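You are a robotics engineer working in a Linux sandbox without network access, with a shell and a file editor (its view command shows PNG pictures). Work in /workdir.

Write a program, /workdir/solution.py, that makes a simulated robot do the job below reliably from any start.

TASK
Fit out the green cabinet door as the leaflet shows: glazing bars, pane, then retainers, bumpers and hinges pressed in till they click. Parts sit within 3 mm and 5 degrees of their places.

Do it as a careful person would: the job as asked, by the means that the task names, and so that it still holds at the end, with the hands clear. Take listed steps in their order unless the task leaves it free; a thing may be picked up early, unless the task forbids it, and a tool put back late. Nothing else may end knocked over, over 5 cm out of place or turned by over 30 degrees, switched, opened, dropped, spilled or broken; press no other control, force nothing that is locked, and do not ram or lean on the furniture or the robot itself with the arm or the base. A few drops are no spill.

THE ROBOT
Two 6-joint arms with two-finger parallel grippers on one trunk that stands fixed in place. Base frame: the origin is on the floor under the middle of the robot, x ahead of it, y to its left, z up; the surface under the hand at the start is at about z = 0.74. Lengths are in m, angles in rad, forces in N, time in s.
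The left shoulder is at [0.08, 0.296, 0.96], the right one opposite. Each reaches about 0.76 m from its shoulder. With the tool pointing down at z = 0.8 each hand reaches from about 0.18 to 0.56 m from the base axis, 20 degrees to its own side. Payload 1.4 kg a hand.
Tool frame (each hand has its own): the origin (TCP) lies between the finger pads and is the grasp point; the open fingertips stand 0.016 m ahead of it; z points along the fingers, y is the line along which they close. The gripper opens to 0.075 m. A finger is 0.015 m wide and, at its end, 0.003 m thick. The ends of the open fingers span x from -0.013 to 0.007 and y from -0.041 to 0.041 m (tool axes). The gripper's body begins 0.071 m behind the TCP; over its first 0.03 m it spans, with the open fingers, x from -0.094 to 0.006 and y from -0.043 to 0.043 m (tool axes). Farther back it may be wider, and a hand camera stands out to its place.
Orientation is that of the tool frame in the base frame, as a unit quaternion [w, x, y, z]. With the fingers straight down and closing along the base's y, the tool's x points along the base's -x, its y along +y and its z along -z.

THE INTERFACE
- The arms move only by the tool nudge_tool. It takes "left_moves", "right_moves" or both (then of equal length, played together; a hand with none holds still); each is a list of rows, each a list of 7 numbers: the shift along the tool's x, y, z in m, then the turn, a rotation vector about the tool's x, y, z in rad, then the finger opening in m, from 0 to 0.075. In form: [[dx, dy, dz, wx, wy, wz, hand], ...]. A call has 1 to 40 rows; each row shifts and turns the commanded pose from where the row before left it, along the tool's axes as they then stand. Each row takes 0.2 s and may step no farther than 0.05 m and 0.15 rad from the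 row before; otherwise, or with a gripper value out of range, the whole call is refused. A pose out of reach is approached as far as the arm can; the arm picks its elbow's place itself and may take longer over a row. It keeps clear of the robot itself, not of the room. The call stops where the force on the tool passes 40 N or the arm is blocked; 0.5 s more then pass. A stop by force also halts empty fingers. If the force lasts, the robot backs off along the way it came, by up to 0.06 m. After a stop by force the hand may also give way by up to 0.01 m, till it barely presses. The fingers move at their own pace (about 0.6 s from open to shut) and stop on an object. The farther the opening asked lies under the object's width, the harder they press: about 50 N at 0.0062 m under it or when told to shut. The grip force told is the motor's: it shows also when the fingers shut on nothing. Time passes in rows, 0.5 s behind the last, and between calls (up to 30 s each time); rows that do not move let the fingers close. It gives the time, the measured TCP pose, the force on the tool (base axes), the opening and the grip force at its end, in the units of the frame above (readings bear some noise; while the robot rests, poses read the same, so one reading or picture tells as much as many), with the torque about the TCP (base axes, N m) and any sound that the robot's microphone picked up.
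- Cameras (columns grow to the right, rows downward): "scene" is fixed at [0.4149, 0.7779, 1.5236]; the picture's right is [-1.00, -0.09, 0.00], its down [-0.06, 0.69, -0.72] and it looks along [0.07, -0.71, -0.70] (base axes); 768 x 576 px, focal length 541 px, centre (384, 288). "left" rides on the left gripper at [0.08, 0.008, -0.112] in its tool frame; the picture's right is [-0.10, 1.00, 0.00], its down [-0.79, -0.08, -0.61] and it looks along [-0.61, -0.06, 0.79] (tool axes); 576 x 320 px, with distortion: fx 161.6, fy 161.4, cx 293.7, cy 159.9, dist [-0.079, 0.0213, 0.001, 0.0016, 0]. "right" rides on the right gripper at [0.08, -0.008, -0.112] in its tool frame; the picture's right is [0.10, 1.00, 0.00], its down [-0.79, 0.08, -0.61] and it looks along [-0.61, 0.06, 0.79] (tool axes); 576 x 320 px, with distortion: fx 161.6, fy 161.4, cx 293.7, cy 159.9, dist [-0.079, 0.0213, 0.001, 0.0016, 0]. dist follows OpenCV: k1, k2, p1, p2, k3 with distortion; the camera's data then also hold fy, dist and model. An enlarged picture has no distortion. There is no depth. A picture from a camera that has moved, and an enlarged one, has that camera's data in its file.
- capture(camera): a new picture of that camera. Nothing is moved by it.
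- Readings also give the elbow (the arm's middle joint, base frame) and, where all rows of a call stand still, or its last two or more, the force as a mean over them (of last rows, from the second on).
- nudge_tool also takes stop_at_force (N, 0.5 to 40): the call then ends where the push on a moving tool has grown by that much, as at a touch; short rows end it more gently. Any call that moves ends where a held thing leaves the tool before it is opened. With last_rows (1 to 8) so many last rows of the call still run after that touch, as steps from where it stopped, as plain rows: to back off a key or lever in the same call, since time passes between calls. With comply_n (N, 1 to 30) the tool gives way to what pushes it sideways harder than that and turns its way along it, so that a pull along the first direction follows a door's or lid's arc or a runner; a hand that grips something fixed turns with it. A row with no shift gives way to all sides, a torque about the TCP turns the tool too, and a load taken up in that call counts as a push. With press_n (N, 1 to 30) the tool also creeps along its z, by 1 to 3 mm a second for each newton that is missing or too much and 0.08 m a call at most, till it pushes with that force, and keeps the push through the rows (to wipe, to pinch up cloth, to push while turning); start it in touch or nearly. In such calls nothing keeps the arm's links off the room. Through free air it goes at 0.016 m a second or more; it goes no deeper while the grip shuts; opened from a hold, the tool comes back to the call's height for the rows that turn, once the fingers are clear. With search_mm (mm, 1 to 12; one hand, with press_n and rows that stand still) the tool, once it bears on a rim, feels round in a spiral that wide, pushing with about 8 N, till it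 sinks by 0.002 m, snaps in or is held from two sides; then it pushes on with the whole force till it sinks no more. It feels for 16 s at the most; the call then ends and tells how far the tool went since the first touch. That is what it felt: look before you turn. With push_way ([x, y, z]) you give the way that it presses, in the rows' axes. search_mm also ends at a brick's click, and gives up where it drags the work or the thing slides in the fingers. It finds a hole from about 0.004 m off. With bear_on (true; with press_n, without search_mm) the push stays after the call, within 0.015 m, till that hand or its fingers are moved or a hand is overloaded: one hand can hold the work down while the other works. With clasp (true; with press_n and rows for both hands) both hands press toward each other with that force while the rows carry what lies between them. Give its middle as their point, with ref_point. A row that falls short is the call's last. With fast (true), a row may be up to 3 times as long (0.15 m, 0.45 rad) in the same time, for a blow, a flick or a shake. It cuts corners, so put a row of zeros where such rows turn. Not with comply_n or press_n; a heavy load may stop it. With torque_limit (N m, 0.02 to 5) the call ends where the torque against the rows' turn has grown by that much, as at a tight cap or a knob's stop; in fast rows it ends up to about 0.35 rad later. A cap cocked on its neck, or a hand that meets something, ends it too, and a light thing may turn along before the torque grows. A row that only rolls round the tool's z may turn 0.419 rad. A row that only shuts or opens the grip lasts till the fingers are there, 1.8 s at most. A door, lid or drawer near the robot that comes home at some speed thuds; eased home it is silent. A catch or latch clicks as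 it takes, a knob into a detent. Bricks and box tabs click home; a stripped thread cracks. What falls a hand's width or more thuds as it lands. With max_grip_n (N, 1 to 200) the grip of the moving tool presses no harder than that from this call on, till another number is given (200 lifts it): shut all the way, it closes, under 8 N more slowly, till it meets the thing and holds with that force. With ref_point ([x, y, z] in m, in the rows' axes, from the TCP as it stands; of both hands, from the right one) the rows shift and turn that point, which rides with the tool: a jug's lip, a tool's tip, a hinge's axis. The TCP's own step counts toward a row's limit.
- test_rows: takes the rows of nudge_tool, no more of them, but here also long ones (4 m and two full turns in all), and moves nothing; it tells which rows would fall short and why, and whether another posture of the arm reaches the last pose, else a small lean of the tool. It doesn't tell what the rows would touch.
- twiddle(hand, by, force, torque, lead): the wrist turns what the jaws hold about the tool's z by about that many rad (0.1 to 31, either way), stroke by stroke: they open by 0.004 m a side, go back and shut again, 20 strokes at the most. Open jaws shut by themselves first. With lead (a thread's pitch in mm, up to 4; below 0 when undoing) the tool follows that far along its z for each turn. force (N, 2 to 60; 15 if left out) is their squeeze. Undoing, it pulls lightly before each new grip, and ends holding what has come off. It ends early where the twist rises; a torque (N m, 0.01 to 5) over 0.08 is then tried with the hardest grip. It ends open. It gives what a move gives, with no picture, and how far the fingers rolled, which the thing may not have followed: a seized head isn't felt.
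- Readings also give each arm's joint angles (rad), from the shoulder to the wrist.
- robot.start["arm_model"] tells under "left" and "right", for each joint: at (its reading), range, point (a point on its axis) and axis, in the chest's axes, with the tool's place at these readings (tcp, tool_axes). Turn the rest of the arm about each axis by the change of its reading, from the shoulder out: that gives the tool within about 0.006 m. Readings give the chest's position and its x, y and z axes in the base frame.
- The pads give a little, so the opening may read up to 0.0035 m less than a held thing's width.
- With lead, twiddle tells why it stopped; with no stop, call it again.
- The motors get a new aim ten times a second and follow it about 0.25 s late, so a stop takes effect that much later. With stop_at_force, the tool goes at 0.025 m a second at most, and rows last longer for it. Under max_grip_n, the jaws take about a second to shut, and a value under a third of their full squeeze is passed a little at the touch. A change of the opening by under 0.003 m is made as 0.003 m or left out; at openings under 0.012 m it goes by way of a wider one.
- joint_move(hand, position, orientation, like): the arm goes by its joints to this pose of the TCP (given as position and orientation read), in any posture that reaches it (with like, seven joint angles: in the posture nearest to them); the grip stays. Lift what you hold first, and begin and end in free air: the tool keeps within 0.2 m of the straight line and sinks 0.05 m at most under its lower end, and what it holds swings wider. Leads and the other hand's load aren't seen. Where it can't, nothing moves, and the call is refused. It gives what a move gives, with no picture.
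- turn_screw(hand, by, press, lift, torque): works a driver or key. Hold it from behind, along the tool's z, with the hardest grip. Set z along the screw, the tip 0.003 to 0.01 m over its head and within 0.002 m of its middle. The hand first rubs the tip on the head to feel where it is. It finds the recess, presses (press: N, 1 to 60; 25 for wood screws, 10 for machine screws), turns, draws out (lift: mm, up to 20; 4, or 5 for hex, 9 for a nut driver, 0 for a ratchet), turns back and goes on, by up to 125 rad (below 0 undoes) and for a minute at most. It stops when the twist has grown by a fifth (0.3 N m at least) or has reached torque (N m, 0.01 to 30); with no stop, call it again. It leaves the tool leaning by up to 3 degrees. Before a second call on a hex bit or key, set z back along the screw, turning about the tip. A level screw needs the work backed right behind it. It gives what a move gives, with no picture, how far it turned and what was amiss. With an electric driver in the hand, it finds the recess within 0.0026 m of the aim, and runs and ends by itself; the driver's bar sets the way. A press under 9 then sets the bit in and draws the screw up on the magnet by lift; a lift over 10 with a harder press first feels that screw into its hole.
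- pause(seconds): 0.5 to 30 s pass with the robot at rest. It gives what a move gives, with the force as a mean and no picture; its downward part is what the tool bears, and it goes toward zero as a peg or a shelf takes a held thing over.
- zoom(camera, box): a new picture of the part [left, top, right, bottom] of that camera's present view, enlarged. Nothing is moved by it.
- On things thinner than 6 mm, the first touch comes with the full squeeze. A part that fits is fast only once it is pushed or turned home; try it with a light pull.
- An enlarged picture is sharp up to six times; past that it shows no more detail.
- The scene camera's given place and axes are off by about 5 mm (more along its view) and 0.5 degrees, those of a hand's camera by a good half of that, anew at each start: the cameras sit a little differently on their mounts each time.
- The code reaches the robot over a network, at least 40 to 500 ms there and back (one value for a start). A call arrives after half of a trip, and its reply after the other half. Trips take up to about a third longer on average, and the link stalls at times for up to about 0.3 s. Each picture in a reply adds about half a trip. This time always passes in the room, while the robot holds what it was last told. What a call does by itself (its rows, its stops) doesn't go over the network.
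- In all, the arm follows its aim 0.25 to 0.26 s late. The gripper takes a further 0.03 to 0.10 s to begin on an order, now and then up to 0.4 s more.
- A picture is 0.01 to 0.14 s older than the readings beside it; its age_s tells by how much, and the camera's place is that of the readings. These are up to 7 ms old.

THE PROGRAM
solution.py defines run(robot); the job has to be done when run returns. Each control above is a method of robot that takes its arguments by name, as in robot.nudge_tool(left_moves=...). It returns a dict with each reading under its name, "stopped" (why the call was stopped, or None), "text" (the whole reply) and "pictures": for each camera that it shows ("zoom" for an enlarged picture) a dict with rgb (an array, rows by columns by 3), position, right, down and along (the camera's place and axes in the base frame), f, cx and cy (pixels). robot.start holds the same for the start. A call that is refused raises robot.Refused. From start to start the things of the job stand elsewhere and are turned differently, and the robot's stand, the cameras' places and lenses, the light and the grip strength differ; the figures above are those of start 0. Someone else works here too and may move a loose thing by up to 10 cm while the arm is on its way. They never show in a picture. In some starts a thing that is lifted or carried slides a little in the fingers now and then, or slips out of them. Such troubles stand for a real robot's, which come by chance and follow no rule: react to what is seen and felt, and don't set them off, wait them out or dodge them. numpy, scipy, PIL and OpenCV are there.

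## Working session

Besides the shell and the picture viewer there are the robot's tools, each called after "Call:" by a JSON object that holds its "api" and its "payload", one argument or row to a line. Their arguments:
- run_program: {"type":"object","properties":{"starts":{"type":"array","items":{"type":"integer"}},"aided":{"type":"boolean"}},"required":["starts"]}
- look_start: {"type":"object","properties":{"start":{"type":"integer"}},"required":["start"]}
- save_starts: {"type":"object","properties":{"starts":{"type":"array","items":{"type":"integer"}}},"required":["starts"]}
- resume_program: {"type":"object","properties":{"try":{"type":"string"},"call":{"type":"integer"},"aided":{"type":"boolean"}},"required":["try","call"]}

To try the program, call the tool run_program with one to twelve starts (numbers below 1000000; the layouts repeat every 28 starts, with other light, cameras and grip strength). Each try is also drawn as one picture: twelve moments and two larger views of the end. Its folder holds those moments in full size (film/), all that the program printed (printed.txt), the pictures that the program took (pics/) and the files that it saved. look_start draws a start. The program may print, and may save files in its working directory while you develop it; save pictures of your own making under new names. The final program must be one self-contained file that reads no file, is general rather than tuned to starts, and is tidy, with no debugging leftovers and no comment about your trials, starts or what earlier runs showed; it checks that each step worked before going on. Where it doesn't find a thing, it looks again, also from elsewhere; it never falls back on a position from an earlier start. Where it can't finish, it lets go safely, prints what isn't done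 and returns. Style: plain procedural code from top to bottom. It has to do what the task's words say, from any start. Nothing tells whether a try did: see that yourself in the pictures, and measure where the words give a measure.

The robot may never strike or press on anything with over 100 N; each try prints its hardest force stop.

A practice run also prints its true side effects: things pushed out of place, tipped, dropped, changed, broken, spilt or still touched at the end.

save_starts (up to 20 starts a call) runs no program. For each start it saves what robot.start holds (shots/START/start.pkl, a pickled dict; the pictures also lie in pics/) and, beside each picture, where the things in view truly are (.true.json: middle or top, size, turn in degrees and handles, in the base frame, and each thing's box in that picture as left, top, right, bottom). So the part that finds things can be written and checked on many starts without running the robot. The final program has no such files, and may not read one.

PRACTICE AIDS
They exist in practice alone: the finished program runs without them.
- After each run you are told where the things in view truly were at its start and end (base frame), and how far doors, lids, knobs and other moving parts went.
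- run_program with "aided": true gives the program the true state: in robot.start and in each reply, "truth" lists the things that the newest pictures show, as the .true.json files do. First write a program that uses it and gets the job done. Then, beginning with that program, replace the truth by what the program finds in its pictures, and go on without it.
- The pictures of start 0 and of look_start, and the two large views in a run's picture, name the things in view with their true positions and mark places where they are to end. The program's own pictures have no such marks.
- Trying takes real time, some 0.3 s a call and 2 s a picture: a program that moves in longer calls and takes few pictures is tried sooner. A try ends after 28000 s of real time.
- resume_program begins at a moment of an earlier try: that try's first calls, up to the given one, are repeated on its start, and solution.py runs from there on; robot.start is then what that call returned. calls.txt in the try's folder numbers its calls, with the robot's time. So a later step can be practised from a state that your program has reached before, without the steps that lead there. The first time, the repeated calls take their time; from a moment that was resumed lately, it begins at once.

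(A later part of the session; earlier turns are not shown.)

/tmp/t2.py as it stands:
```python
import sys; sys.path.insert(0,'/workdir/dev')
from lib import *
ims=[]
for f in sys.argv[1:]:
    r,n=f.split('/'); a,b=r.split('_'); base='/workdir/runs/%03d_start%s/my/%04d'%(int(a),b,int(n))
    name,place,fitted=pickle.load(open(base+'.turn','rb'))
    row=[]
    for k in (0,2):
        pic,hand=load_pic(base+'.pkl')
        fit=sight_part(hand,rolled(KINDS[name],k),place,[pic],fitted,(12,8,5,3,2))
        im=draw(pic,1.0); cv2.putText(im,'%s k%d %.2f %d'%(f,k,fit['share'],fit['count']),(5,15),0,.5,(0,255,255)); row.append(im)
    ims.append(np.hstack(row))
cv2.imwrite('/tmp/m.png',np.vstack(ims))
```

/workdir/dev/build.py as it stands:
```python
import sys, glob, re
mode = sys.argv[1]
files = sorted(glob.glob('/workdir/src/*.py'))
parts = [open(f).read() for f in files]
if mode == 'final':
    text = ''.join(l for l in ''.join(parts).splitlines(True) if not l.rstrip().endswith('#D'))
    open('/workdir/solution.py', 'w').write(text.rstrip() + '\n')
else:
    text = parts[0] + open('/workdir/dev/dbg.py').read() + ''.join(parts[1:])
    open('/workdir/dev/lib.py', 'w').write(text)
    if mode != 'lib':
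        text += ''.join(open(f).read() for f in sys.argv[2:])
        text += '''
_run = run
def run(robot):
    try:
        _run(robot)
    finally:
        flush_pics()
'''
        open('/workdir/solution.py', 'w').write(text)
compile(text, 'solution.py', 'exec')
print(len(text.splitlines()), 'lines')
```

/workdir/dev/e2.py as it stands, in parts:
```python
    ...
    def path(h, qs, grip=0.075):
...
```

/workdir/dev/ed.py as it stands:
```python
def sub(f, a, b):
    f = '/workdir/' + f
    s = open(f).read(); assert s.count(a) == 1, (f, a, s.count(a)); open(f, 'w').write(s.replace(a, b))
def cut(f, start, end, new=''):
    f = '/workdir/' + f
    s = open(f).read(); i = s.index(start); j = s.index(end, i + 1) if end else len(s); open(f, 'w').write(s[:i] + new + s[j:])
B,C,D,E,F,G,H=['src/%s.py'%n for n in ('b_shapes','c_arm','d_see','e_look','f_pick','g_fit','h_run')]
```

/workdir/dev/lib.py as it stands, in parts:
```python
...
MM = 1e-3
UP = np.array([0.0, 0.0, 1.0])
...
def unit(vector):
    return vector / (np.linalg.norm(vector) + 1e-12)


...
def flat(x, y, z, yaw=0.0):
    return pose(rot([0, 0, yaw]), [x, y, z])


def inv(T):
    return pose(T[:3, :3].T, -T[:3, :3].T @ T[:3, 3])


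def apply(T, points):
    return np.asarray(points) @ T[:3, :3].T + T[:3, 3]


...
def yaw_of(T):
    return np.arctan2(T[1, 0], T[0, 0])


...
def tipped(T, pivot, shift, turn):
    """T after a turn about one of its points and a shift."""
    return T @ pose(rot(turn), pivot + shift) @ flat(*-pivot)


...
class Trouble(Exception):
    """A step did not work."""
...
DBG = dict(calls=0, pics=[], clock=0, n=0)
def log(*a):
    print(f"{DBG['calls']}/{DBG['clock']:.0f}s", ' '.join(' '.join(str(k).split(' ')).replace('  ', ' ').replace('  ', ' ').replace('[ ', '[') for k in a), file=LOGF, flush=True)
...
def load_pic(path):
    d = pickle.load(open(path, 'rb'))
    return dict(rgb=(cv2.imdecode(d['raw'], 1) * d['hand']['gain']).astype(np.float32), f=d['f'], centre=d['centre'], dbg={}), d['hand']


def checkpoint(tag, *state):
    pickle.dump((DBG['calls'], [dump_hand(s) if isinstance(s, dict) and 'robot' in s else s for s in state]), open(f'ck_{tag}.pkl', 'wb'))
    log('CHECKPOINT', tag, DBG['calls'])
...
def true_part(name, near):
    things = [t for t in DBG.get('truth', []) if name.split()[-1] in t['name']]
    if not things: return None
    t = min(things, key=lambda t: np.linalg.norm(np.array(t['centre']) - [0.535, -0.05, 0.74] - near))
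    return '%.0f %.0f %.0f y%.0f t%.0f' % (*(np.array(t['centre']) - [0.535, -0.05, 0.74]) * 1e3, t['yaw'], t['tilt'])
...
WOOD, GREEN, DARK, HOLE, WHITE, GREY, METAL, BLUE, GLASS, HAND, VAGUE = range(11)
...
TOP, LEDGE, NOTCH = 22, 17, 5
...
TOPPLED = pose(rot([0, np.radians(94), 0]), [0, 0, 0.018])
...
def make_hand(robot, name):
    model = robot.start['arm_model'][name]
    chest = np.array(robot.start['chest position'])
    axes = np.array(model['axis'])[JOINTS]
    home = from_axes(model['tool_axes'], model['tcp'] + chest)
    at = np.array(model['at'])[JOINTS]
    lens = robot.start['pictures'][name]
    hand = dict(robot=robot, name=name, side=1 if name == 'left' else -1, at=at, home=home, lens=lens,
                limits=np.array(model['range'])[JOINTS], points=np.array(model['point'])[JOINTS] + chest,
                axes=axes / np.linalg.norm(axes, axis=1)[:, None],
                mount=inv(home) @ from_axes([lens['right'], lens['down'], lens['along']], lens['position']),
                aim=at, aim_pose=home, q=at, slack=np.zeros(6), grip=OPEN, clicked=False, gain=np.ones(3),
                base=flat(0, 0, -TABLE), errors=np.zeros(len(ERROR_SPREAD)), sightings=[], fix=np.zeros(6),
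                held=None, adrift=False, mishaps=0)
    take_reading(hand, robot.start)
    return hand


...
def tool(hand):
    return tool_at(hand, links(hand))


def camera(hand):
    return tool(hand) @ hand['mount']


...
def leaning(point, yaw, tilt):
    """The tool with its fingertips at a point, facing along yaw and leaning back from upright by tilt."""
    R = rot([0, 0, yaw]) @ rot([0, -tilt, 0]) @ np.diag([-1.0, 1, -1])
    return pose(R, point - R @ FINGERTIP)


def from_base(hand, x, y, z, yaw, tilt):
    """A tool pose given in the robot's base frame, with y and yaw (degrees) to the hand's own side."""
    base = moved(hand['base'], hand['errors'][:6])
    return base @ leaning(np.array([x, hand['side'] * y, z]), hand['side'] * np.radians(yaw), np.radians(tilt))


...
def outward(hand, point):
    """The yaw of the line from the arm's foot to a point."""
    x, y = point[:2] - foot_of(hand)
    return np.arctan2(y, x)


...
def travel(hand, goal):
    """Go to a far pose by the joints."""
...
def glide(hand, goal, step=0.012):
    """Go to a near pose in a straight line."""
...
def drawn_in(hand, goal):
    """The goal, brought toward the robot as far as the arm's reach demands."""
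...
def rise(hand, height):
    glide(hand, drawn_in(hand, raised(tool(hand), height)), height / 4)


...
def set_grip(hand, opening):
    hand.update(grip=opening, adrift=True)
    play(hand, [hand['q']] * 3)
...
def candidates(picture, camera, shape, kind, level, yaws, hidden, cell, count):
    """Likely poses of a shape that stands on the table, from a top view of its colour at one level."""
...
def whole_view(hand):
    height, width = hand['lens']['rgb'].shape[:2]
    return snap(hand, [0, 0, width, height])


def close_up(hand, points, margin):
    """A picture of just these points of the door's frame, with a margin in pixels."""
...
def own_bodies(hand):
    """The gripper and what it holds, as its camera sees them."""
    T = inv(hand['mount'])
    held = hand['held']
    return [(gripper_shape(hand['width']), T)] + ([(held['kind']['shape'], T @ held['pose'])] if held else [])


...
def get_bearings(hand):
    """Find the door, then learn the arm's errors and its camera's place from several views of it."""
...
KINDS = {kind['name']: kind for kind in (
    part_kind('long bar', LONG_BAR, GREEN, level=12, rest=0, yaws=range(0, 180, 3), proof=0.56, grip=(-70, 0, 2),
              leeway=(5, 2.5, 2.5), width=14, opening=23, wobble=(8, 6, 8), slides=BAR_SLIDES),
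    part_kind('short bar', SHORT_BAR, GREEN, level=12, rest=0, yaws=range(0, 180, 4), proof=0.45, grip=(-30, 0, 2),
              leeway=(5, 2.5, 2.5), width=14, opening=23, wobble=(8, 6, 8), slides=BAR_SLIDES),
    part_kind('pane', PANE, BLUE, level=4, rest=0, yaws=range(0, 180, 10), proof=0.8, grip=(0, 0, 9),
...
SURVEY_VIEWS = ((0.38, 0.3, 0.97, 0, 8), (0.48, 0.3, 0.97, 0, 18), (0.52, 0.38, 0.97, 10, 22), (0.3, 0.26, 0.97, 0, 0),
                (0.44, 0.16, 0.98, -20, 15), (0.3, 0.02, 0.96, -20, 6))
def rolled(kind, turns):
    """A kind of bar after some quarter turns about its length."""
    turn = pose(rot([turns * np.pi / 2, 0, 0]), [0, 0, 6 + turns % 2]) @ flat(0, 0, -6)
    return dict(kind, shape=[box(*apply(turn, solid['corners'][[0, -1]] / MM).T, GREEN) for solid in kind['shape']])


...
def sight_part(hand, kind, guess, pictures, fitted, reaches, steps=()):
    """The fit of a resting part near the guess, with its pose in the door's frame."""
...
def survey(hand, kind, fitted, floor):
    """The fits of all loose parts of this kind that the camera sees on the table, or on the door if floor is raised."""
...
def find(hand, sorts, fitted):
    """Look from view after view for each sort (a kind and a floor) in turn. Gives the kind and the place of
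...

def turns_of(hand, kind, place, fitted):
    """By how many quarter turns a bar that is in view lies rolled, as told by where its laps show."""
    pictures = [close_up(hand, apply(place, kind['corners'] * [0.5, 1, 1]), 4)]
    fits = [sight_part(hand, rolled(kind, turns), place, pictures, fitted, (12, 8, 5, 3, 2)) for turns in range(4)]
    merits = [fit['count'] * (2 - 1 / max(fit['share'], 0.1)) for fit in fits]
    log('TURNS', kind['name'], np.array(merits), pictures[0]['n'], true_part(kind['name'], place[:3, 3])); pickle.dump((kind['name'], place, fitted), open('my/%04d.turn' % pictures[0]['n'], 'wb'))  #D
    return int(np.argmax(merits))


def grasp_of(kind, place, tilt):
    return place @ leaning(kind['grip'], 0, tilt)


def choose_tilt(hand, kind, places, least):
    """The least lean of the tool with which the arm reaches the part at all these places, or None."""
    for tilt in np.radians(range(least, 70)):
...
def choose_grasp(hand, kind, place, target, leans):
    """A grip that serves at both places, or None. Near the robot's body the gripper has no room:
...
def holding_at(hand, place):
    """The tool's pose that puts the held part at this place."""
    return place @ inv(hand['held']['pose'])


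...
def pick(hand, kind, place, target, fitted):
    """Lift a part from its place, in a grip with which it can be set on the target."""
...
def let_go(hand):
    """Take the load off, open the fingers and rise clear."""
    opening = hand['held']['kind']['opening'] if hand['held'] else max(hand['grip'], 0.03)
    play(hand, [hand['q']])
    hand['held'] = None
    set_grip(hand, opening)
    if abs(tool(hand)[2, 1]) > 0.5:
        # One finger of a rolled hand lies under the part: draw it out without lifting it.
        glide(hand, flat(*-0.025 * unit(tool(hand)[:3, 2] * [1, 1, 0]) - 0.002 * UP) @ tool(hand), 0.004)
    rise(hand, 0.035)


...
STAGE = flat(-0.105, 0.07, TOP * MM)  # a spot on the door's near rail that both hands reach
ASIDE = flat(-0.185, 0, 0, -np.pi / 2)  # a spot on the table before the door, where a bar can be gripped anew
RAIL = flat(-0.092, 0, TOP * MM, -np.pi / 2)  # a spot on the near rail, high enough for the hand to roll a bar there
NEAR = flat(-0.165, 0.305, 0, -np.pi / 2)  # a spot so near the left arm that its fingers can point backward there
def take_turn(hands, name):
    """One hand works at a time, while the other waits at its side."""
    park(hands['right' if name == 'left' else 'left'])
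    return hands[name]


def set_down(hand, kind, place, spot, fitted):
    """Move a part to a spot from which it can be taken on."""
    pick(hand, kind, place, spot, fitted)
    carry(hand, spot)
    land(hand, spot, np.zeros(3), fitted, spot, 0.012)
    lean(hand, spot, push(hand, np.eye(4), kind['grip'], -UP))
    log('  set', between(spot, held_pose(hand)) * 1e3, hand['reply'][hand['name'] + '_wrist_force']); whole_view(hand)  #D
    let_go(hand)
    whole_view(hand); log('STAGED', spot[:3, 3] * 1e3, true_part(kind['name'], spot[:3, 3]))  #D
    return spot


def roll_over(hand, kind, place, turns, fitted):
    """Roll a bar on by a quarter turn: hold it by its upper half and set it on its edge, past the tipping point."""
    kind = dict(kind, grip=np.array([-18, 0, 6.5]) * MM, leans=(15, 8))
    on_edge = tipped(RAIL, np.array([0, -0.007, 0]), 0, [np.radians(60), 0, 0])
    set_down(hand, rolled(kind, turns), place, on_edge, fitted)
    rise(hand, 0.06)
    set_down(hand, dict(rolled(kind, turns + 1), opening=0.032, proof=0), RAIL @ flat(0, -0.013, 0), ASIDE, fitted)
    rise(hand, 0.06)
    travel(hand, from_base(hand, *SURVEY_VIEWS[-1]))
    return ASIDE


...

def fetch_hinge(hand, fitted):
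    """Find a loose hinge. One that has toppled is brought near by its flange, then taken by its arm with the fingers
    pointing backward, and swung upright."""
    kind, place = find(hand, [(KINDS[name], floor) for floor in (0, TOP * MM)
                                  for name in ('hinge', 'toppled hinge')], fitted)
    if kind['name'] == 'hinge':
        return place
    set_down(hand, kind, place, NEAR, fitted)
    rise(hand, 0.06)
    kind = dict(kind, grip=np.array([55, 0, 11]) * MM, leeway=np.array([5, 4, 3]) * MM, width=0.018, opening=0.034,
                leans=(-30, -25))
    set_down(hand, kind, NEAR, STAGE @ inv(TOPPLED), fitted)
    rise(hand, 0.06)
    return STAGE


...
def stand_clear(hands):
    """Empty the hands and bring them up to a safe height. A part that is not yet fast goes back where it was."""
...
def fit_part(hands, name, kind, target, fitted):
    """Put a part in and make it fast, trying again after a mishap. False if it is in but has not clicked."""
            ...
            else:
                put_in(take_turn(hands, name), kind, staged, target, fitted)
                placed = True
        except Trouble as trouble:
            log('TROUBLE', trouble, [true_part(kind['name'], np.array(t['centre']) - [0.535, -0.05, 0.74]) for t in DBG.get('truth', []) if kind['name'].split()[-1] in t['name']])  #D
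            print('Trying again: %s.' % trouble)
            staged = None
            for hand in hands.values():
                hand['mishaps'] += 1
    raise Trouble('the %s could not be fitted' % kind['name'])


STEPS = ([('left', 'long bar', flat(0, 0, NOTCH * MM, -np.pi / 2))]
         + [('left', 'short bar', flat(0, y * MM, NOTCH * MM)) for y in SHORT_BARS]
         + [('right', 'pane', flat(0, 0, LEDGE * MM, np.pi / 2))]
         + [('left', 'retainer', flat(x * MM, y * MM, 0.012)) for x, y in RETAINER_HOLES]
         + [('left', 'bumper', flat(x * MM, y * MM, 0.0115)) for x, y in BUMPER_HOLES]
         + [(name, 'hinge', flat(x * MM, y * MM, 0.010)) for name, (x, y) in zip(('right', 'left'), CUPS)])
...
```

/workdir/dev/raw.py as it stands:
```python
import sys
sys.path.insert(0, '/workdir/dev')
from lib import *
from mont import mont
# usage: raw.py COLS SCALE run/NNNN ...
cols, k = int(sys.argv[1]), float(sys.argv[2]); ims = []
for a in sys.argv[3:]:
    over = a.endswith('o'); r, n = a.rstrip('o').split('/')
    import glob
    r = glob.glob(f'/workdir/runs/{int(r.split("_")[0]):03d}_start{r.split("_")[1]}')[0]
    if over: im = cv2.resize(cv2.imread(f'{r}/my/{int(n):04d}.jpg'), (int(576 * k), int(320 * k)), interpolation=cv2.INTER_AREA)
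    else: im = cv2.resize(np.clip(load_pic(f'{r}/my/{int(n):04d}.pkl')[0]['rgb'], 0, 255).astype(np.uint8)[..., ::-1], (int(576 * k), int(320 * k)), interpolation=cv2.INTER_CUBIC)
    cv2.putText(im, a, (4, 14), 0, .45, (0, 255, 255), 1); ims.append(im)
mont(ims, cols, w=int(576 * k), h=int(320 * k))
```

View /tmp/m.png

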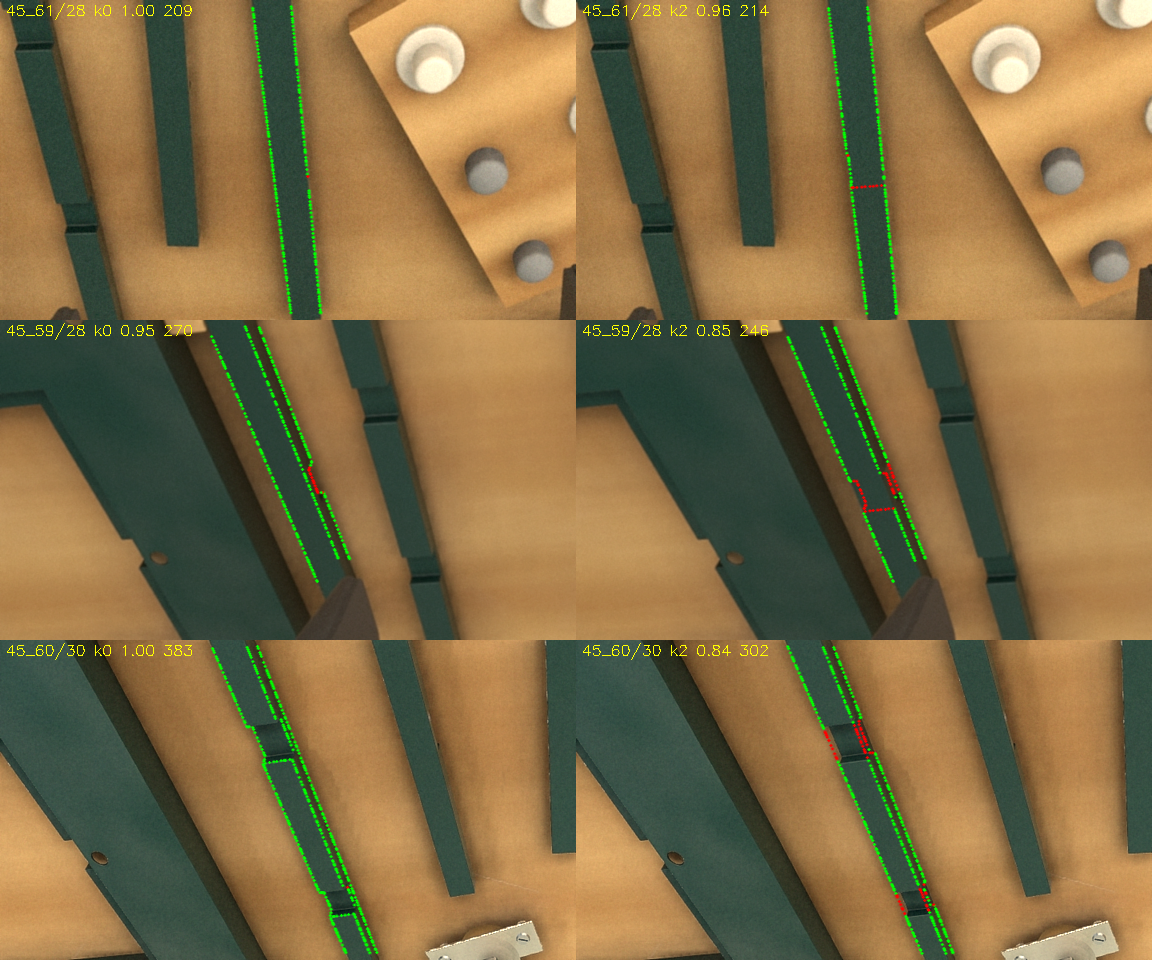

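```bash
cd /workdir/dev && cat > /tmp/ed3.py <<'EOF'
from ed import *
cut(H, 'RAIL = flat', 'NEAR = ', '''RAIL = flat(-0.105, 0.147, TOP * MM, -0.12)  # a spot on the end rail, where a bar juts out and can be rolled
''')
cut(H, 'def roll_over', 'def fetch_hinge', '''def roll_back(hand, kind, place, turns, fitted):
    """Undo a quarter turn of a bar: set it on its edge, past the tipping point, then take it to the table."""
    kind = dict(kind, grip=np.array([-58, 0, 3]) * MM, opening=0.03)
    on_edge = tipped(RAIL, np.array([0, 0.007, 0]), 0, [np.radians(-63), 0, 0])
    set_down(hand, rolled(kind, turns), place, on_edge, fitted)
    return set_down(hand, dict(rolled(kind, turns - 1), proof=0.2), RAIL @ flat(0, 0.013, 0), ASIDE, fitted)


def fetch_bar(hand, kind, target, fitted):
    """Find a loose bar, and see that it lies the right way up where the hand can take it to the target."""
    _, place = find(hand, [(rolled(kind, turns), 0) for turns in (0, 1, 3, 2)], fitted)
    for _ in range(7):
        turns = turns_of(hand, kind, place, fitted) if hand['wary'] else 0
        if turns:
            place = roll_back(hand, kind, place, turns, fitted)
        elif choose_grasp(hand, kind, place, target, kind['leans'][:1]) is None:
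            return set_down(hand, kind, place, ASIDE, fitted)
        else:
            return place
    raise Trouble('the %s does not lie the right way up' % kind['name'])


''')
sub(H, '''    set_down(hand, kind, place, NEAR, fitted)
    rise(hand, 0.06)
''', '''    set_down(hand, kind, place, NEAR, fitted)
''')
sub(H, '''    set_down(hand, kind, NEAR, STAGE @ inv(TOPPLED), fitted)
    rise(hand, 0.06)
''', '''    set_down(hand, kind, NEAR, STAGE @ inv(TOPPLED), fitted)
''')
sub(H, '''true_part(kind['name'], spot[:3, 3]))  #D
    return spot''', '''true_part(kind['name'], spot[:3, 3]))  #D
    rise(hand, 0.06)
    return spot''')
sub(H, "                hand['mishaps'] += 1", "                hand.update(mishaps=hand['mishaps'] + 1, wary=True)")
sub(C, "mishaps=0)", "mishaps=0, wary=False)")
cut(F, 'def turns_of', 'def grasp_of', '''def turns_of(hand, kind, place, fitted):
    """By how many quarter turns a bar lies rolled, as told by where its laps show from its left and right."""
    merits, yaw = np.zeros(4), outward(hand, place[:3, 3])
    for aside in (0.05, -0.05):
        over = apply(flat(*place[:3, 3], yaw), [0, aside, 0.13])
        travel(hand, drawn_in(hand, leaning(over, yaw, np.radians(15))))
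        pictures = [close_up(hand, apply(place, kind['corners'] * [0.5, 1, 1]), 4)]
        for turns in range(4):
            fit = sight_part(hand, rolled(kind, turns), place, pictures, fitted, (20, 12, 8, 5, 3, 2))
            merits[turns] += fit['count'] * (2 - 1 / max(fit['share'], 0.1))
        log('TURNS', kind['name'], merits, pictures[0]['n'], true_part(kind['name'], place[:3, 3])); pickle.dump((kind['name'], place, fitted), open('my/%04d.turn' % pictures[0]['n'], 'wb'))  #D
    return int(merits.argmax())


''')
sub(G, '''        # One finger of a rolled hand lies under the part: draw it out without lifting it.
        glide(hand, flat(*-0.025 * unit(tool(hand)[:3, 2] * [1, 1, 0]) - 0.002 * UP) @ tool(hand), 0.004)
''', '''        # One finger of a rolled hand lies under the part, and has to be drawn out lengthwise.
        glide(hand, tool(hand) @ flat(0, 0, -0.03), 0.004)
''')
EOF
PYTHONPATH=. python3 /tmp/ed3.py; cd ..
cat > dev/e23.py <<'EOF'
def run(robot):
    hands = DBG['hands'] = {name: make_hand(robot, name) for name in ('left', 'right')}
    fitted = []
    hand = take_turn(hands, 'left')
    get_bearings(hand)
    part = 'short bar' if int(abs(robot.start['left_position'][0]) * 1e4) % 2 else 'long bar'
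    kind = KINDS[part]
    try:
        home = place = find(hand, [(kind, 0)], fitted)[1]
        for k in range(4):
            turns = turns_of(hand, kind, place, fitted)
            place = roll_back(hand, kind, place, turns, fitted)
            turns = turns_of(hand, kind, place, fitted)
            if k == 3: break
            set_down(hand, rolled(kind, turns), place, home, fitted)
            stand_clear(hands)
            travel(hand, from_base(hand, *SURVEY_VIEWS[0]))
            for t in (0, 1, 3, 2):
                found = [f for f in survey(hand, rolled(kind, t), fitted, 0) if np.linalg.norm((f['pose'] - home)[:2, 3]) < 0.01]
                log('FOUND', t, [(round(float(f['share']), 2), round(float(f['weakest']), 2)) for f in found])
            place = home
    except Exception as t:
        log('CRASH', __import__('traceback').format_exc()[-400:])
EOF
python3 dev/build.py dev dev/e23.py
```

```text
1639 lines
```

Call:
{"api": "run_program", "payload": {
  "starts": [59,60,61],
  "aided": true
}}

```text
start 59: the program ran to its end; ended at 55 s after 39 calls; force stops 0; side effects: none; picture: runs/047_start59/film.png
truly, at the start (base frame, m): long glazing bar middle [0.521, 0.196, 0.746], turned -2.0 degrees; short glazing bar middle [0.516, 0.153, 0.746], turned -90.0 degrees; short glazing bar middle [0.457, 0.291, 0.746], turned -85.0 degrees; clear pane middle [0.436, -0.38, 0.757], turned -5.0 degrees; glass retainer middle [0.39, 0.4, 0.758], turned -92.0 degrees; glass retainer middle [0.442, 0.398, 0.758], turned -92.0 degrees; glass retainer middle [0.494, 0.396, 0.758], turned -92.0 degrees; glass retainer middle [0.388, 0.352, 0.758], turned -92.0 degrees; stem bumper middle [0.44, 0.35, 0.757], turned -92.0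 degrees; stem bumper middle [0.492, 0.348, 0.757], turned -92.0 degrees; cup hinge middle [0.711, 0.227, 0.78], turned -79.0 degrees; cup hinge middle [0.61, 0.361, 0.78], turned -91.0 degrees; fittings block middle [0.441, 0.374, 0.748], turned -92.0 degrees; green door frame middle [0.535, -0.05, 0.751], turned -90.0 degrees
truly, at the end (base frame, m): long glazing bar middle [0.521, 0.196, 0.746], turned -2.0 degrees; short glazing bar middle [0.516, 0.153, 0.746], turned -90.0 degrees; short glazing bar middle [0.457, 0.291, 0.746], turned -85.0 degrees; clear pane middle [0.436, -0.38, 0.757], turned -5.0 degrees; glass retainer middle [0.39, 0.4, 0.758], turned -92.0 degrees; glass retainer middle [0.442, 0.398, 0.758], turned -92.0 degrees; glass retainer middle [0.494, 0.396, 0.758], turned -92.0 degrees; glass retainer middle [0.388, 0.352, 0.758], turned -92.0 degrees; stem bumper middle [0.44, 0.35, 0.757], turned -92.0 degrees; stem bumper middle [0.492, 0.348, 0.757], turned -92.0 degrees; cup hinge middle [0.711, 0.227, 0.78], turned -79.0 degrees; cup hinge middle [0.61, 0.361, 0.78], turned -91.0 degrees; fittings block middle [0.441, 0.374, 0.748], turned -92.0 degrees; green door frame middle [0.535, -0.05, 0.751], turned -90.0 degrees

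start 60: the program ran to its end; ended at 613 s after 427 calls; force stops 0; side effects: none; picture: runs/047_start60/film.png
truly, at the start (base frame, m): long glazing bar middle [0.538, 0.188, 0.746], turned 1.0 degrees; short glazing bar middle [0.502, 0.253, 0.746], turned -86.0 degrees; short glazing bar middle [0.483, 0.318, 0.746], turned -92.0 degrees; clear pane middle [0.459, -0.384, 0.757], turned 7.0 degrees; glass retainer middle [0.38, 0.435, 0.758], turned -99.0 degrees; glass retainer middle [0.432, 0.427, 0.758], turned -99.0 degrees; glass retainer middle [0.483, 0.419, 0.758], turned -99.0 degrees; glass retainer middle [0.373, 0.388, 0.758], turned -99.0 degrees; stem bumper middle [0.424, 0.38, 0.757], turned -99.0 degrees; stem bumper middle [0.475, 0.371, 0.757], turned -99.0 degrees; cup hinge middle [0.626, 0.266, 0.78], turned -77.0 degrees; cup hinge middle [0.672, 0.382, 0.78], turned -102.0 degrees; fittings block middle [0.428, 0.403, 0.748], turned -99.0 degrees; green door frame middle [0.535, -0.05, 0.751], turned -90.0 degrees
truly, at the end (base frame, m): long glazing bar middle [0.353, -0.049, 0.746], turned -90.0 degrees; short glazing bar middle [0.502, 0.253, 0.746], turned -86.0 degrees; short glazing bar middle [0.483, 0.318, 0.746], turned -92.0 degrees; clear pane middle [0.459, -0.384, 0.757], turned 7.0 degrees; glass retainer middle [0.38, 0.435, 0.758], turned -99.0 degrees; glass retainer middle [0.432, 0.427, 0.758], turned -99.0 degrees; glass retainer middle [0.483, 0.419, 0.758], turned -99.0 degrees; glass retainer middle [0.373, 0.388, 0.758], turned -99.0 degrees; stem bumper middle [0.424, 0.38, 0.757], turned -99.0 degrees; stem bumper middle [0.475, 0.371, 0.757], turned -99.0 degrees; cup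 hinge middle [0.626, 0.266, 0.78], turned -77.0 degrees; cup hinge middle [0.672, 0.382, 0.78], turned -102.0 degrees; green door frame middle [0.535, -0.05, 0.751], turned -90.0 degrees

start 61: the program ran to its end; ended at 67 s after 45 calls; force stops 0; side effects: none; picture: runs/047_start61/film.png
truly, at the start (base frame, m): long glazing bar middle [0.462, 0.194, 0.746], turned -3.0 degrees; short glazing bar middle [0.443, 0.243, 0.746], turned -97.0 degrees; short glazing bar middle [0.49, 0.284, 0.746], turned -91.0 degrees; clear pane middle [0.577, -0.406, 0.757], turned -28.0 degrees; glass retainer middle [0.423, 0.384, 0.758], turned -65.0 degrees; glass retainer middle [0.47, 0.406, 0.758], turned -65.0 degrees; glass retainer middle [0.517, 0.428, 0.758], turned -65.0 degrees; glass retainer middle [0.443, 0.341, 0.758], turned -65.0 degrees; stem bumper middle [0.49, 0.363, 0.757], turned -65.0 degrees; stem bumper middle [0.537, 0.385, 0.757], turned -65.0 degrees; cup hinge middle [0.614, 0.26, 0.78], turned -97.0 degrees; cup hinge middle [0.608, 0.401, 0.78], turned -83.0 degrees; green door frame middle [0.535, -0.05, 0.751], turned -90.0 degrees; fittings block middle [0.48, 0.384, 0.748], turned -65.0 degrees
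truly, at the end (base frame, m): long glazing bar middle [0.462, 0.194, 0.746], turned -3.0 degrees; short glazing bar middle [0.443, 0.243, 0.746], turned -97.0 degrees; short glazing bar middle [0.487, 0.285, 0.746], turned -91.0 degrees; clear pane middle [0.577, -0.406, 0.757], turned -28.0 degrees; glass retainer middle [0.423, 0.384, 0.758], turned -65.0 degrees; glass retainer middle [0.47, 0.406, 0.758], turned -65.0 degrees; glass retainer middle [0.517, 0.428, 0.758], turned -65.0 degrees; glass retainer middle [0.443, 0.341, 0.758], turned -65.0 degrees; stem bumper middle [0.49, 0.363, 0.757], turned -65.0 degrees; stem bumper middle [0.537, 0.385, 0.757], turned -65.0 degrees; cup hinge middle [0.614, 0.26, 0.78], turned -97.0 degrees; cup hinge middle [0.608, 0.401, 0.78], turned -83.0 degrees; fittings block middle [0.48, 0.384, 0.748], turned -65.0 degrees; green door frame middle [0.535, -0.05, 0.751], turned -90.0 degrees
```

```bash
cd /workdir && for s in 59 60 61; do echo == $s; grep "TURNS\|STAGED\|FOUND\|Trouble:\|Error\|!!\|PICK\|SLID" runs/047_start$s/log.txt | cut -c1-130; done
```

```text
== 59
29/43s TURNS short bar [227. 29. 247. 24.] 29 -14 246 6 y-2 t0
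31/45s TURNS short bar [387. -19. 399. -9.] 31 -14 246 6 y-2 t0
32/45s PICK left short bar [-65.8 249.7 -0.6] yaw -2 tilt 29
<run_path>.Trouble: the short bar is no longer where it was
== 60
29/45s TURNS long bar [366. 90. 243. 49.] 29 3 238 6 y1 t0
31/48s TURNS long bar [602. 76. 486. 20.] 31 3 238 6 y1 t0
32/48s PICK left long bar [0.6 243.9 -0.7] yaw 1 tilt 29
61/92s STAGED [-104.5 150.8 28.2] -102 161 29 y-7 t90
63/95s PICK left long bar [-103.4 159.9 22. ] yaw -7 tilt 29
92/136s STAGED [-185. 0. 0.] -183 4 7 y-90 t90
96/141s TURNS long bar [-39. 110. 30. 250.] 96 -183 4 7 y-90 t90
98/144s TURNS long bar [37. 322. 119. 641.] 98 -183 4 7 y-90 t90
99/144s PICK left long bar [-185. 0. 0.] yaw -90 tilt 29
127/185s STAGED [0.6 243.9 -0.7] 1 242 7 y1 t90
132/193s FOUND 0 []
133/193s FOUND 1 []
134/193s FOUND 3 [(0.99, 0.93)]
135/193s FOUND 2 []
137/200s TURNS long bar [60. 174. 37. 302.] 137 1 242 7 y1 t90
139/202s TURNS long bar [36. 290. 66. 518.] 139 1 242 7 y1 t90
140/202s PICK left long bar [0.6 243.9 -0.7] yaw 1 tilt 29
166/242s STAGED [-104.5 150.8 28.2] -105 165 28 y-6 t180
168/244s PICK left long bar [-103.4 159.9 22. ] yaw -7 tilt 29
199/288s STAGED [-185. 0. 0.] -183 1 6 y-90 t180
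203/294s TURNS long bar [184. 7. 184. -47.] 203 -183 1 6 y-90 t180
205/296s TURNS long bar [408. 150. 555. 81.] 205 -183 1 6 y-90 t180
206/296s PICK left long bar [-185. 0. 0.] yaw -90 tilt 29
236/341s STAGED [0.6 243.9 -0.7] 4 243 6 y1 t180
241/348s FOUND 0 []
242/348s FOUND 1 []
243/348s FOUND 3 []
244/348s FOUND 2 []
246/356s TURNS long bar [217. -2. 292. 41.] 246 4 243 6 y1 t180
248/358s TURNS long bar [404. -18. 472. 5.] 248 4 243 6 y1 t180
249/358s PICK left long bar [0.6 243.9 -0.7] yaw 1 tilt 29
279/404s STAGED [-104.5 150.8 28.2] -105 158 29 y-10 t90
281/406s PICK left long bar [-103.4 159.9 22. ] yaw -7 tilt 29
310/446s STAGED [-185. 0. 0.] -183 4 7 y-90 t90
314/452s TURNS long bar [-27. 249. 66. 122.] 314 -183 4 7 y-90 t90
316/454s TURNS long bar [12. 607. 177. 344.] 316 -183 4 7 y-90 t90
317/454s PICK left long bar [-185. 0. 0.] yaw -90 tilt 29
346/497s STAGED [0.6 243.9 -0.7] 0 243 7 y1 t90
351/505s FOUND 0 []
352/505s FOUND 1 [(0.99, 0.81)]
353/505s FOUND 3 []
354/505s FOUND 2 []
356/512s TURNS long bar [66. 342. 89. 187.] 356 0 243 7 y1 t90
358/514s TURNS long bar [46. 554. 161. 297.] 358 0 243 7 y1 t90
359/514s PICK left long bar [0.6 243.9 -0.7] yaw 1 tilt 29
388/559s STAGED [-104.5 150.8 28.2] -106 162 28 y-7 t0
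390/561s PICK left long bar [-103.4 159.9 22. ] yaw -7 tilt 29
421/604s STAGED [-185. 0. 0.] -182 1 6 y-90 t0
425/610s TURNS long bar [251. -43. 114. -99.] 425 -182 1 6 y-90 t0
427/612s TURNS long bar [638. 67. 360. 69.] 427 -182 1 6 y-90 t0
== 61
29/45s TURNS short bar [101. -110. 24. -143.] 29 -45 334 6 y-91 t0
31/48s TURNS short bar [188. -66. 52. -85.] 31 -45 334 6 y-91 t0
32/48s PICK left short bar [-47.6 337.1 -0.2] yaw 0 tilt 29
45/67s  !! stopped in row 4 (left hand): the held thing left the tool; the commanded pose is now the measured one []
<run_path>.Trouble: a part slipped out of the left hand
```

```bash
cd /workdir && python3 dev/build.py lib >/dev/null; python3 /tmp/t2.py 47_61/29 47_60/203 47_60/248; sed -n '/ 29\/\|^29\//,/^32\//p' runs/047_start61/log.txt | cut -c1-140; grep "^24[1-4]/" runs/047_start60/log.txt | cut -c1-140 | head -12
```

```text
29/45s  part 0.67 200 [-47.8 337.2 2.9] [-0.2 0.1 3. -1.2 0.5 3.7] 0.33
29/45s  part 0.32 101 [-49.4 335.9 -0.2] [-1.8 -1.2 -0. -0. -0. 4.6] 0.02
29/45s  part 0.54 165 [-52.3 337. 2.4] [-4.7 -0.1 2.6 -1.2 0.3 3.8] 0.08
29/45s  part 0.27 86 [-53.8 335. -0.8] [-6.2 -2.1 -0.7 -0.5 -0. -15.4] 0.09
29/45s TURNS short bar [101. -110. 24. -143.] 29 -45 334 6 y-91 t0
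31/48s  part 0.66 183 [-47.6 335.4 3.5] [-0. -1.7 3.7 1. 0.4 -0.6] 0.04
31/48s  part 0.57 175 [-57.7 337.4 -2.7] [-10.1 0.2 -2.5 2.5 0.2 -0.8] 0.07
31/48s  part 0.55 157 [-53.8 335.5 3.2] [-6.2 -1.6 3.4 1.1 0.3 -0.5] 0.08
31/48s  part 0.6 173 [-41.9 337.2 -2.4] [5.7 0.2 -2.3 2.7 -0.1 -1. ] 0.02
31/48s TURNS short bar [188. -66. 52. -85.] 31 -45 334 6 y-91 t0
32/48s PICK left short bar [-47.6 337.1 -0.2] yaw 0 tilt 29
241/348s  part 0.86 194 [-8.3 248.1 -0.3] [1.3 -1.5 -0.3 -0.2 -0.1 -25.9] 0.19
241/348s  part 0.67 193 [-49.5 246.9 -0.5] [-5.8 -0.3 -0.5 -0.2 -0. -25.9] 0.26
241/348s  part 0.6 191 [-69.5 246.5 -0.4] [-1.7 1. -0.4 -0.2 -0. -26. ] 0.39
241/348s  part 0.92 193 [8.7 248.5 -0.5] [-5.7 -2.7 -0.5 -0.1 -0.1 -26. ] 0.23
241/348s  part 0.54 187 [-93.7 245.8 -0.5] [0.1 0.3 -0.5 -0.1 0.2 -26.5] 0.22
241/348s  part 0.94 166 [32.2 249.1 -0.5] [-6.1 -0.4 -0.5 -0. -0.2 26.9] 0.29
241/348s FOUND 0 []
242/348s  part 0.9 233 [0.7 249.4 0.5] [0.4 -0.2 0.5 -0.2 0.2 -26.2] 0.53
242/348s  part 0.7 220 [-39.3 248.3 0.4] [-3.6 0.9 0.4 -0.3 -0. -26.7] 0.14
242/348s  part 0.59 210 [-63.2 247.6 0.3] [-3.3 2.3 0.3 -0.3 -0. -27.7] 0.05
242/348s  part 0.5 193 [-93.8 246.8 0.3] [-7.9 1.7 0.3 -0.1 -0. -26.3] 0.16
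242/348s  part 0.85 199 [19.1 249.8 0.3] [-5.2 -1.5 0.3 -0.2 0. -26.5] 0.21
```

View /tmp/m.png

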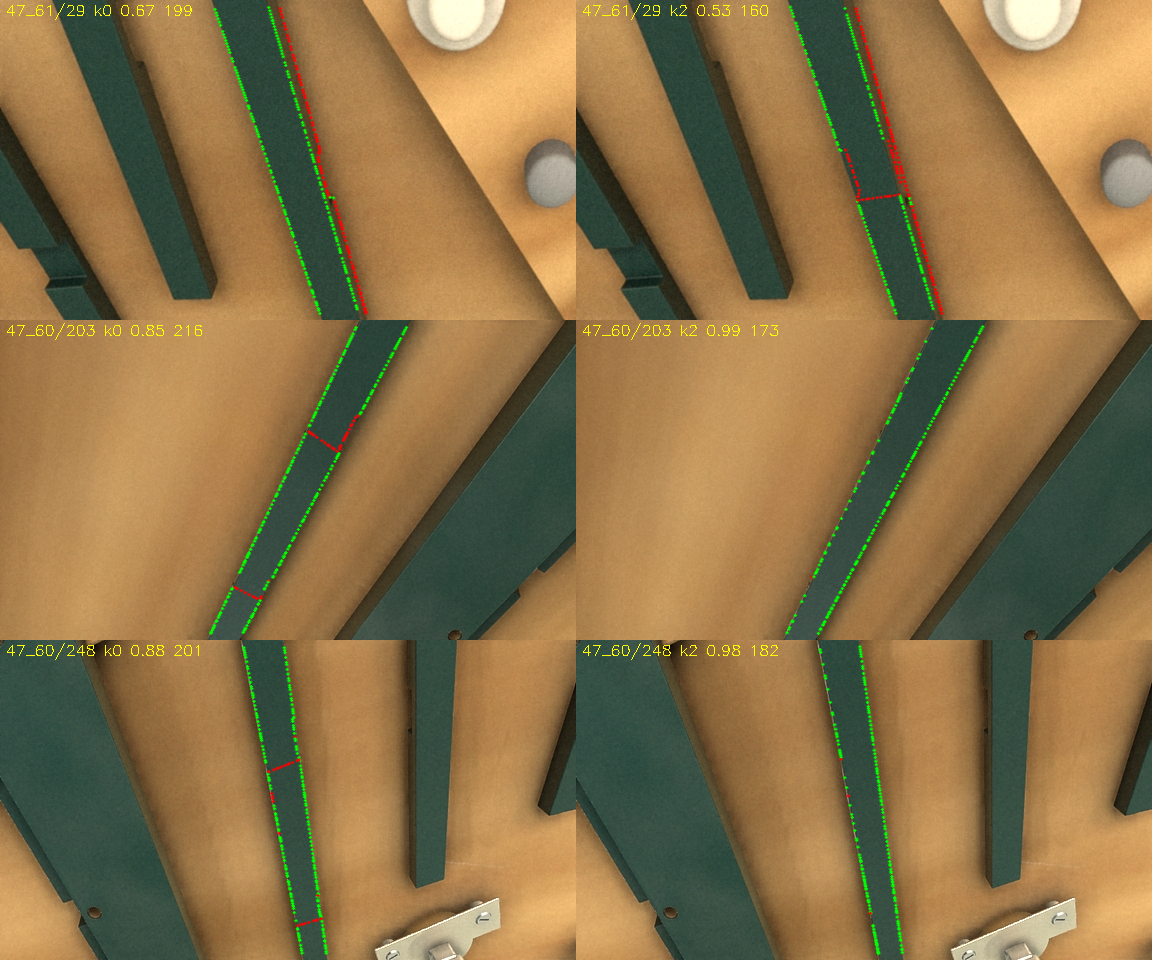

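```bash
cd /workdir/dev && cat > /tmp/ed3.py <<'EOF'
from ed import *
sub(F, '''        for turns in range(4):
            fit = sight_part(hand, rolled(kind, turns), place, pictures, fitted, (20, 12, 8, 5, 3, 2))
            merits[turns] += fit['count'] * (2 - 1 / max(fit['share'], 0.1))
''', '''        for turns in range(4):
            shares[turns] += sight_part(hand, rolled(kind, turns), place, pictures, fitted, (20, 12, 8, 5, 3))['share']
''')
sub(F, "merits, yaw = np.zeros(4)", "shares, yaw = np.zeros(4)")
sub(F, "kind['name'], merits, pic", "kind['name'], shares * 100, pic")
sub(F, "merits.argmax()", "shares.argmax()")
sub(F, "for aside in (0.05, -0.05)", "for aside in (0.07, -0.07)")
EOF
PYTHONPATH=. python3 /tmp/ed3.py; cd ..; python3 dev/build.py lib; cat > /tmp/t1.py <<'EOF'
import sys; sys.path.insert(0,'/workdir/dev')
from lib import *
pic,hand=load_pic('/workdir/runs/047_start60/my/0244.pkl')
for k in (0,2):
  kind=rolled(KINDS['long bar'],k)
  for p,s in candidates(pic,camera(hand),kind['shape'],GREEN,kind['level'],kind['yaws'],own_bodies(hand),0.002,6):
        f=sight_part(hand,kind,p,[pic],[],(8,5,3,2)); print('   ',k,round(s,2),p[:2,3]*1e3,round(f['share'],2),f['count'],round(f['weakest'],2),f['pose'][:3,3]*1e3)
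EOF
python3 /tmp/t1.py; python3 dev/raw.py 1 1.3 47_60/244
```

```text
1608 lines
    0 0.63 [ -9.7 249.5] 0.8 191 0.14 [-13.7 247.9  -0.5]
    0 0.62 [-43.7 247.5] 0.68 188 0.12 [-45.2 247.1  -0.4]
    0 0.58 [-69.7 247.5] 0.57 181 0.54 [-73.8 246.3  -0.5]
    0 0.57 [ 14.3 251.5] 0.92 188 0.27 [  7.6 248.4  -0.6]
    0 0.51 [-93.7 245.5] 0.54 186 0.29 [-94.1 245.8  -0.4]
    0 0.51 [ 38.3 249.5] 0.93 163 0.22 [ 33.4 249.2  -0.5]
    2 0.63 [ -9.7 249.5] 0.84 199 0.08 [ -9.7 248.1  -0.4]
    2 0.62 [-43.7 247.5] 0.71 201 0.15 [-43.1 247.2  -0.4]
    2 0.58 [-69.7 247.5] 0.61 193 0.44 [-70.9 246.4  -0.5]
    2 0.57 [ 14.3 251.5] 0.96 215 0.61 [  2.2 248.3  -0.7]
    2 0.51 [-93.7 245.5] 0.57 198 0.4 [-92.5 245.9  -0.4]
    2 0.51 [ 38.3 249.5] 0.94 162 0.08 [ 37.6 249.3  -0.3]
```

View /tmp/m.png

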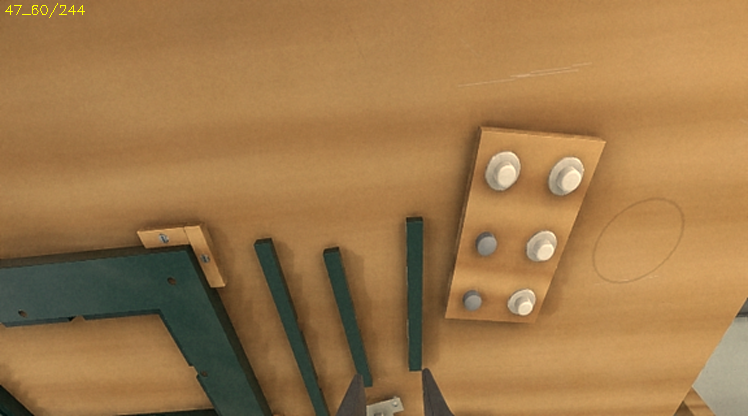

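```bash
cd /workdir && cat > dev/e25.py <<'EOF'
def run(robot):
    hands = DBG['hands'] = {name: make_hand(robot, name) for name in ('left', 'right')}
    fitted = []
    hand = take_turn(hands, 'left')
    get_bearings(hand)
    rolls = int(abs(robot.start['left_position'][0]) * 1e4) % 3 + 1
    try:
        for name, part, target in STEPS[:2]:
            fit_part(hands, name, KINDS[part], target, fitted)
        kind = KINDS['short bar']
        home = place = find(hand, [(kind, 0)], fitted)[1]
        for k in range(rolls):
            place = roll_back(hand, kind, place, -k, fitted)
        set_down(hand, rolled(kind, -rolls), place, home, fitted)
        hand['wary'] = True
        log('TEST', rolls)
        name, part, target = STEPS[2]
        fit_part(hands, name, KINDS[part], target, fitted)
    except Exception as t:
        log('CRASH', __import__('traceback').format_exc()[-400:])
EOF
cat > dev/e26.py <<'EOF'
def run(robot):
    hands = DBG['hands'] = {name: make_hand(robot, name) for name in ('left', 'right')}
    fitted = []
    hand = take_turn(hands, 'left')
    get_bearings(hand)
    kind = KINDS['hinge']
    try:
        name, part, target = STEPS[-1]
        place = find(hand, [(kind, 0)], fitted)[1]
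        set_down(hand, kind, place, flat(-0.2, -0.02, 0), fitted) if 0 else None
        hand['mishaps'] = 2 * (int(abs(robot.start['left_position'][0]) * 1e4) % 2)
        place = find(hand, [(kind, 0)], fitted)[1]
        pick(hand, kind, place, target, fitted)
        glide(hand, holding_at(hand, tipped(place, np.array([0.017, 0, 0]), 0.012 * UP, [0, 0.45, 0])))
        hand['held'] = None
        set_grip(hand, 0.05)
        rise(hand, 0.12)
        whole_view(hand)
        log('TEST', true_part('hinge', place[:3, 3]))
        checkpoint('toppled', *hands.values(), fitted)
        hand['mishaps'] = 0
        kind, place = find(hand, [(KINDS['toppled hinge'], 0)], fitted)
        log('FOUND', place[:3, 3] * 1e3, np.degrees(yaw_of(place)))
        real = find
        globals()['find'] = lambda hand, sorts, fitted: real(hand, sorts[1:], fitted)
        fit_part(hands, name, KINDS['hinge'], target, fitted)
    except Exception as t:
        log('CRASH', __import__('traceback').format_exc()[-400:])
EOF
python3 dev/build.py dev dev/e25.py
```

```text
1635 lines
```

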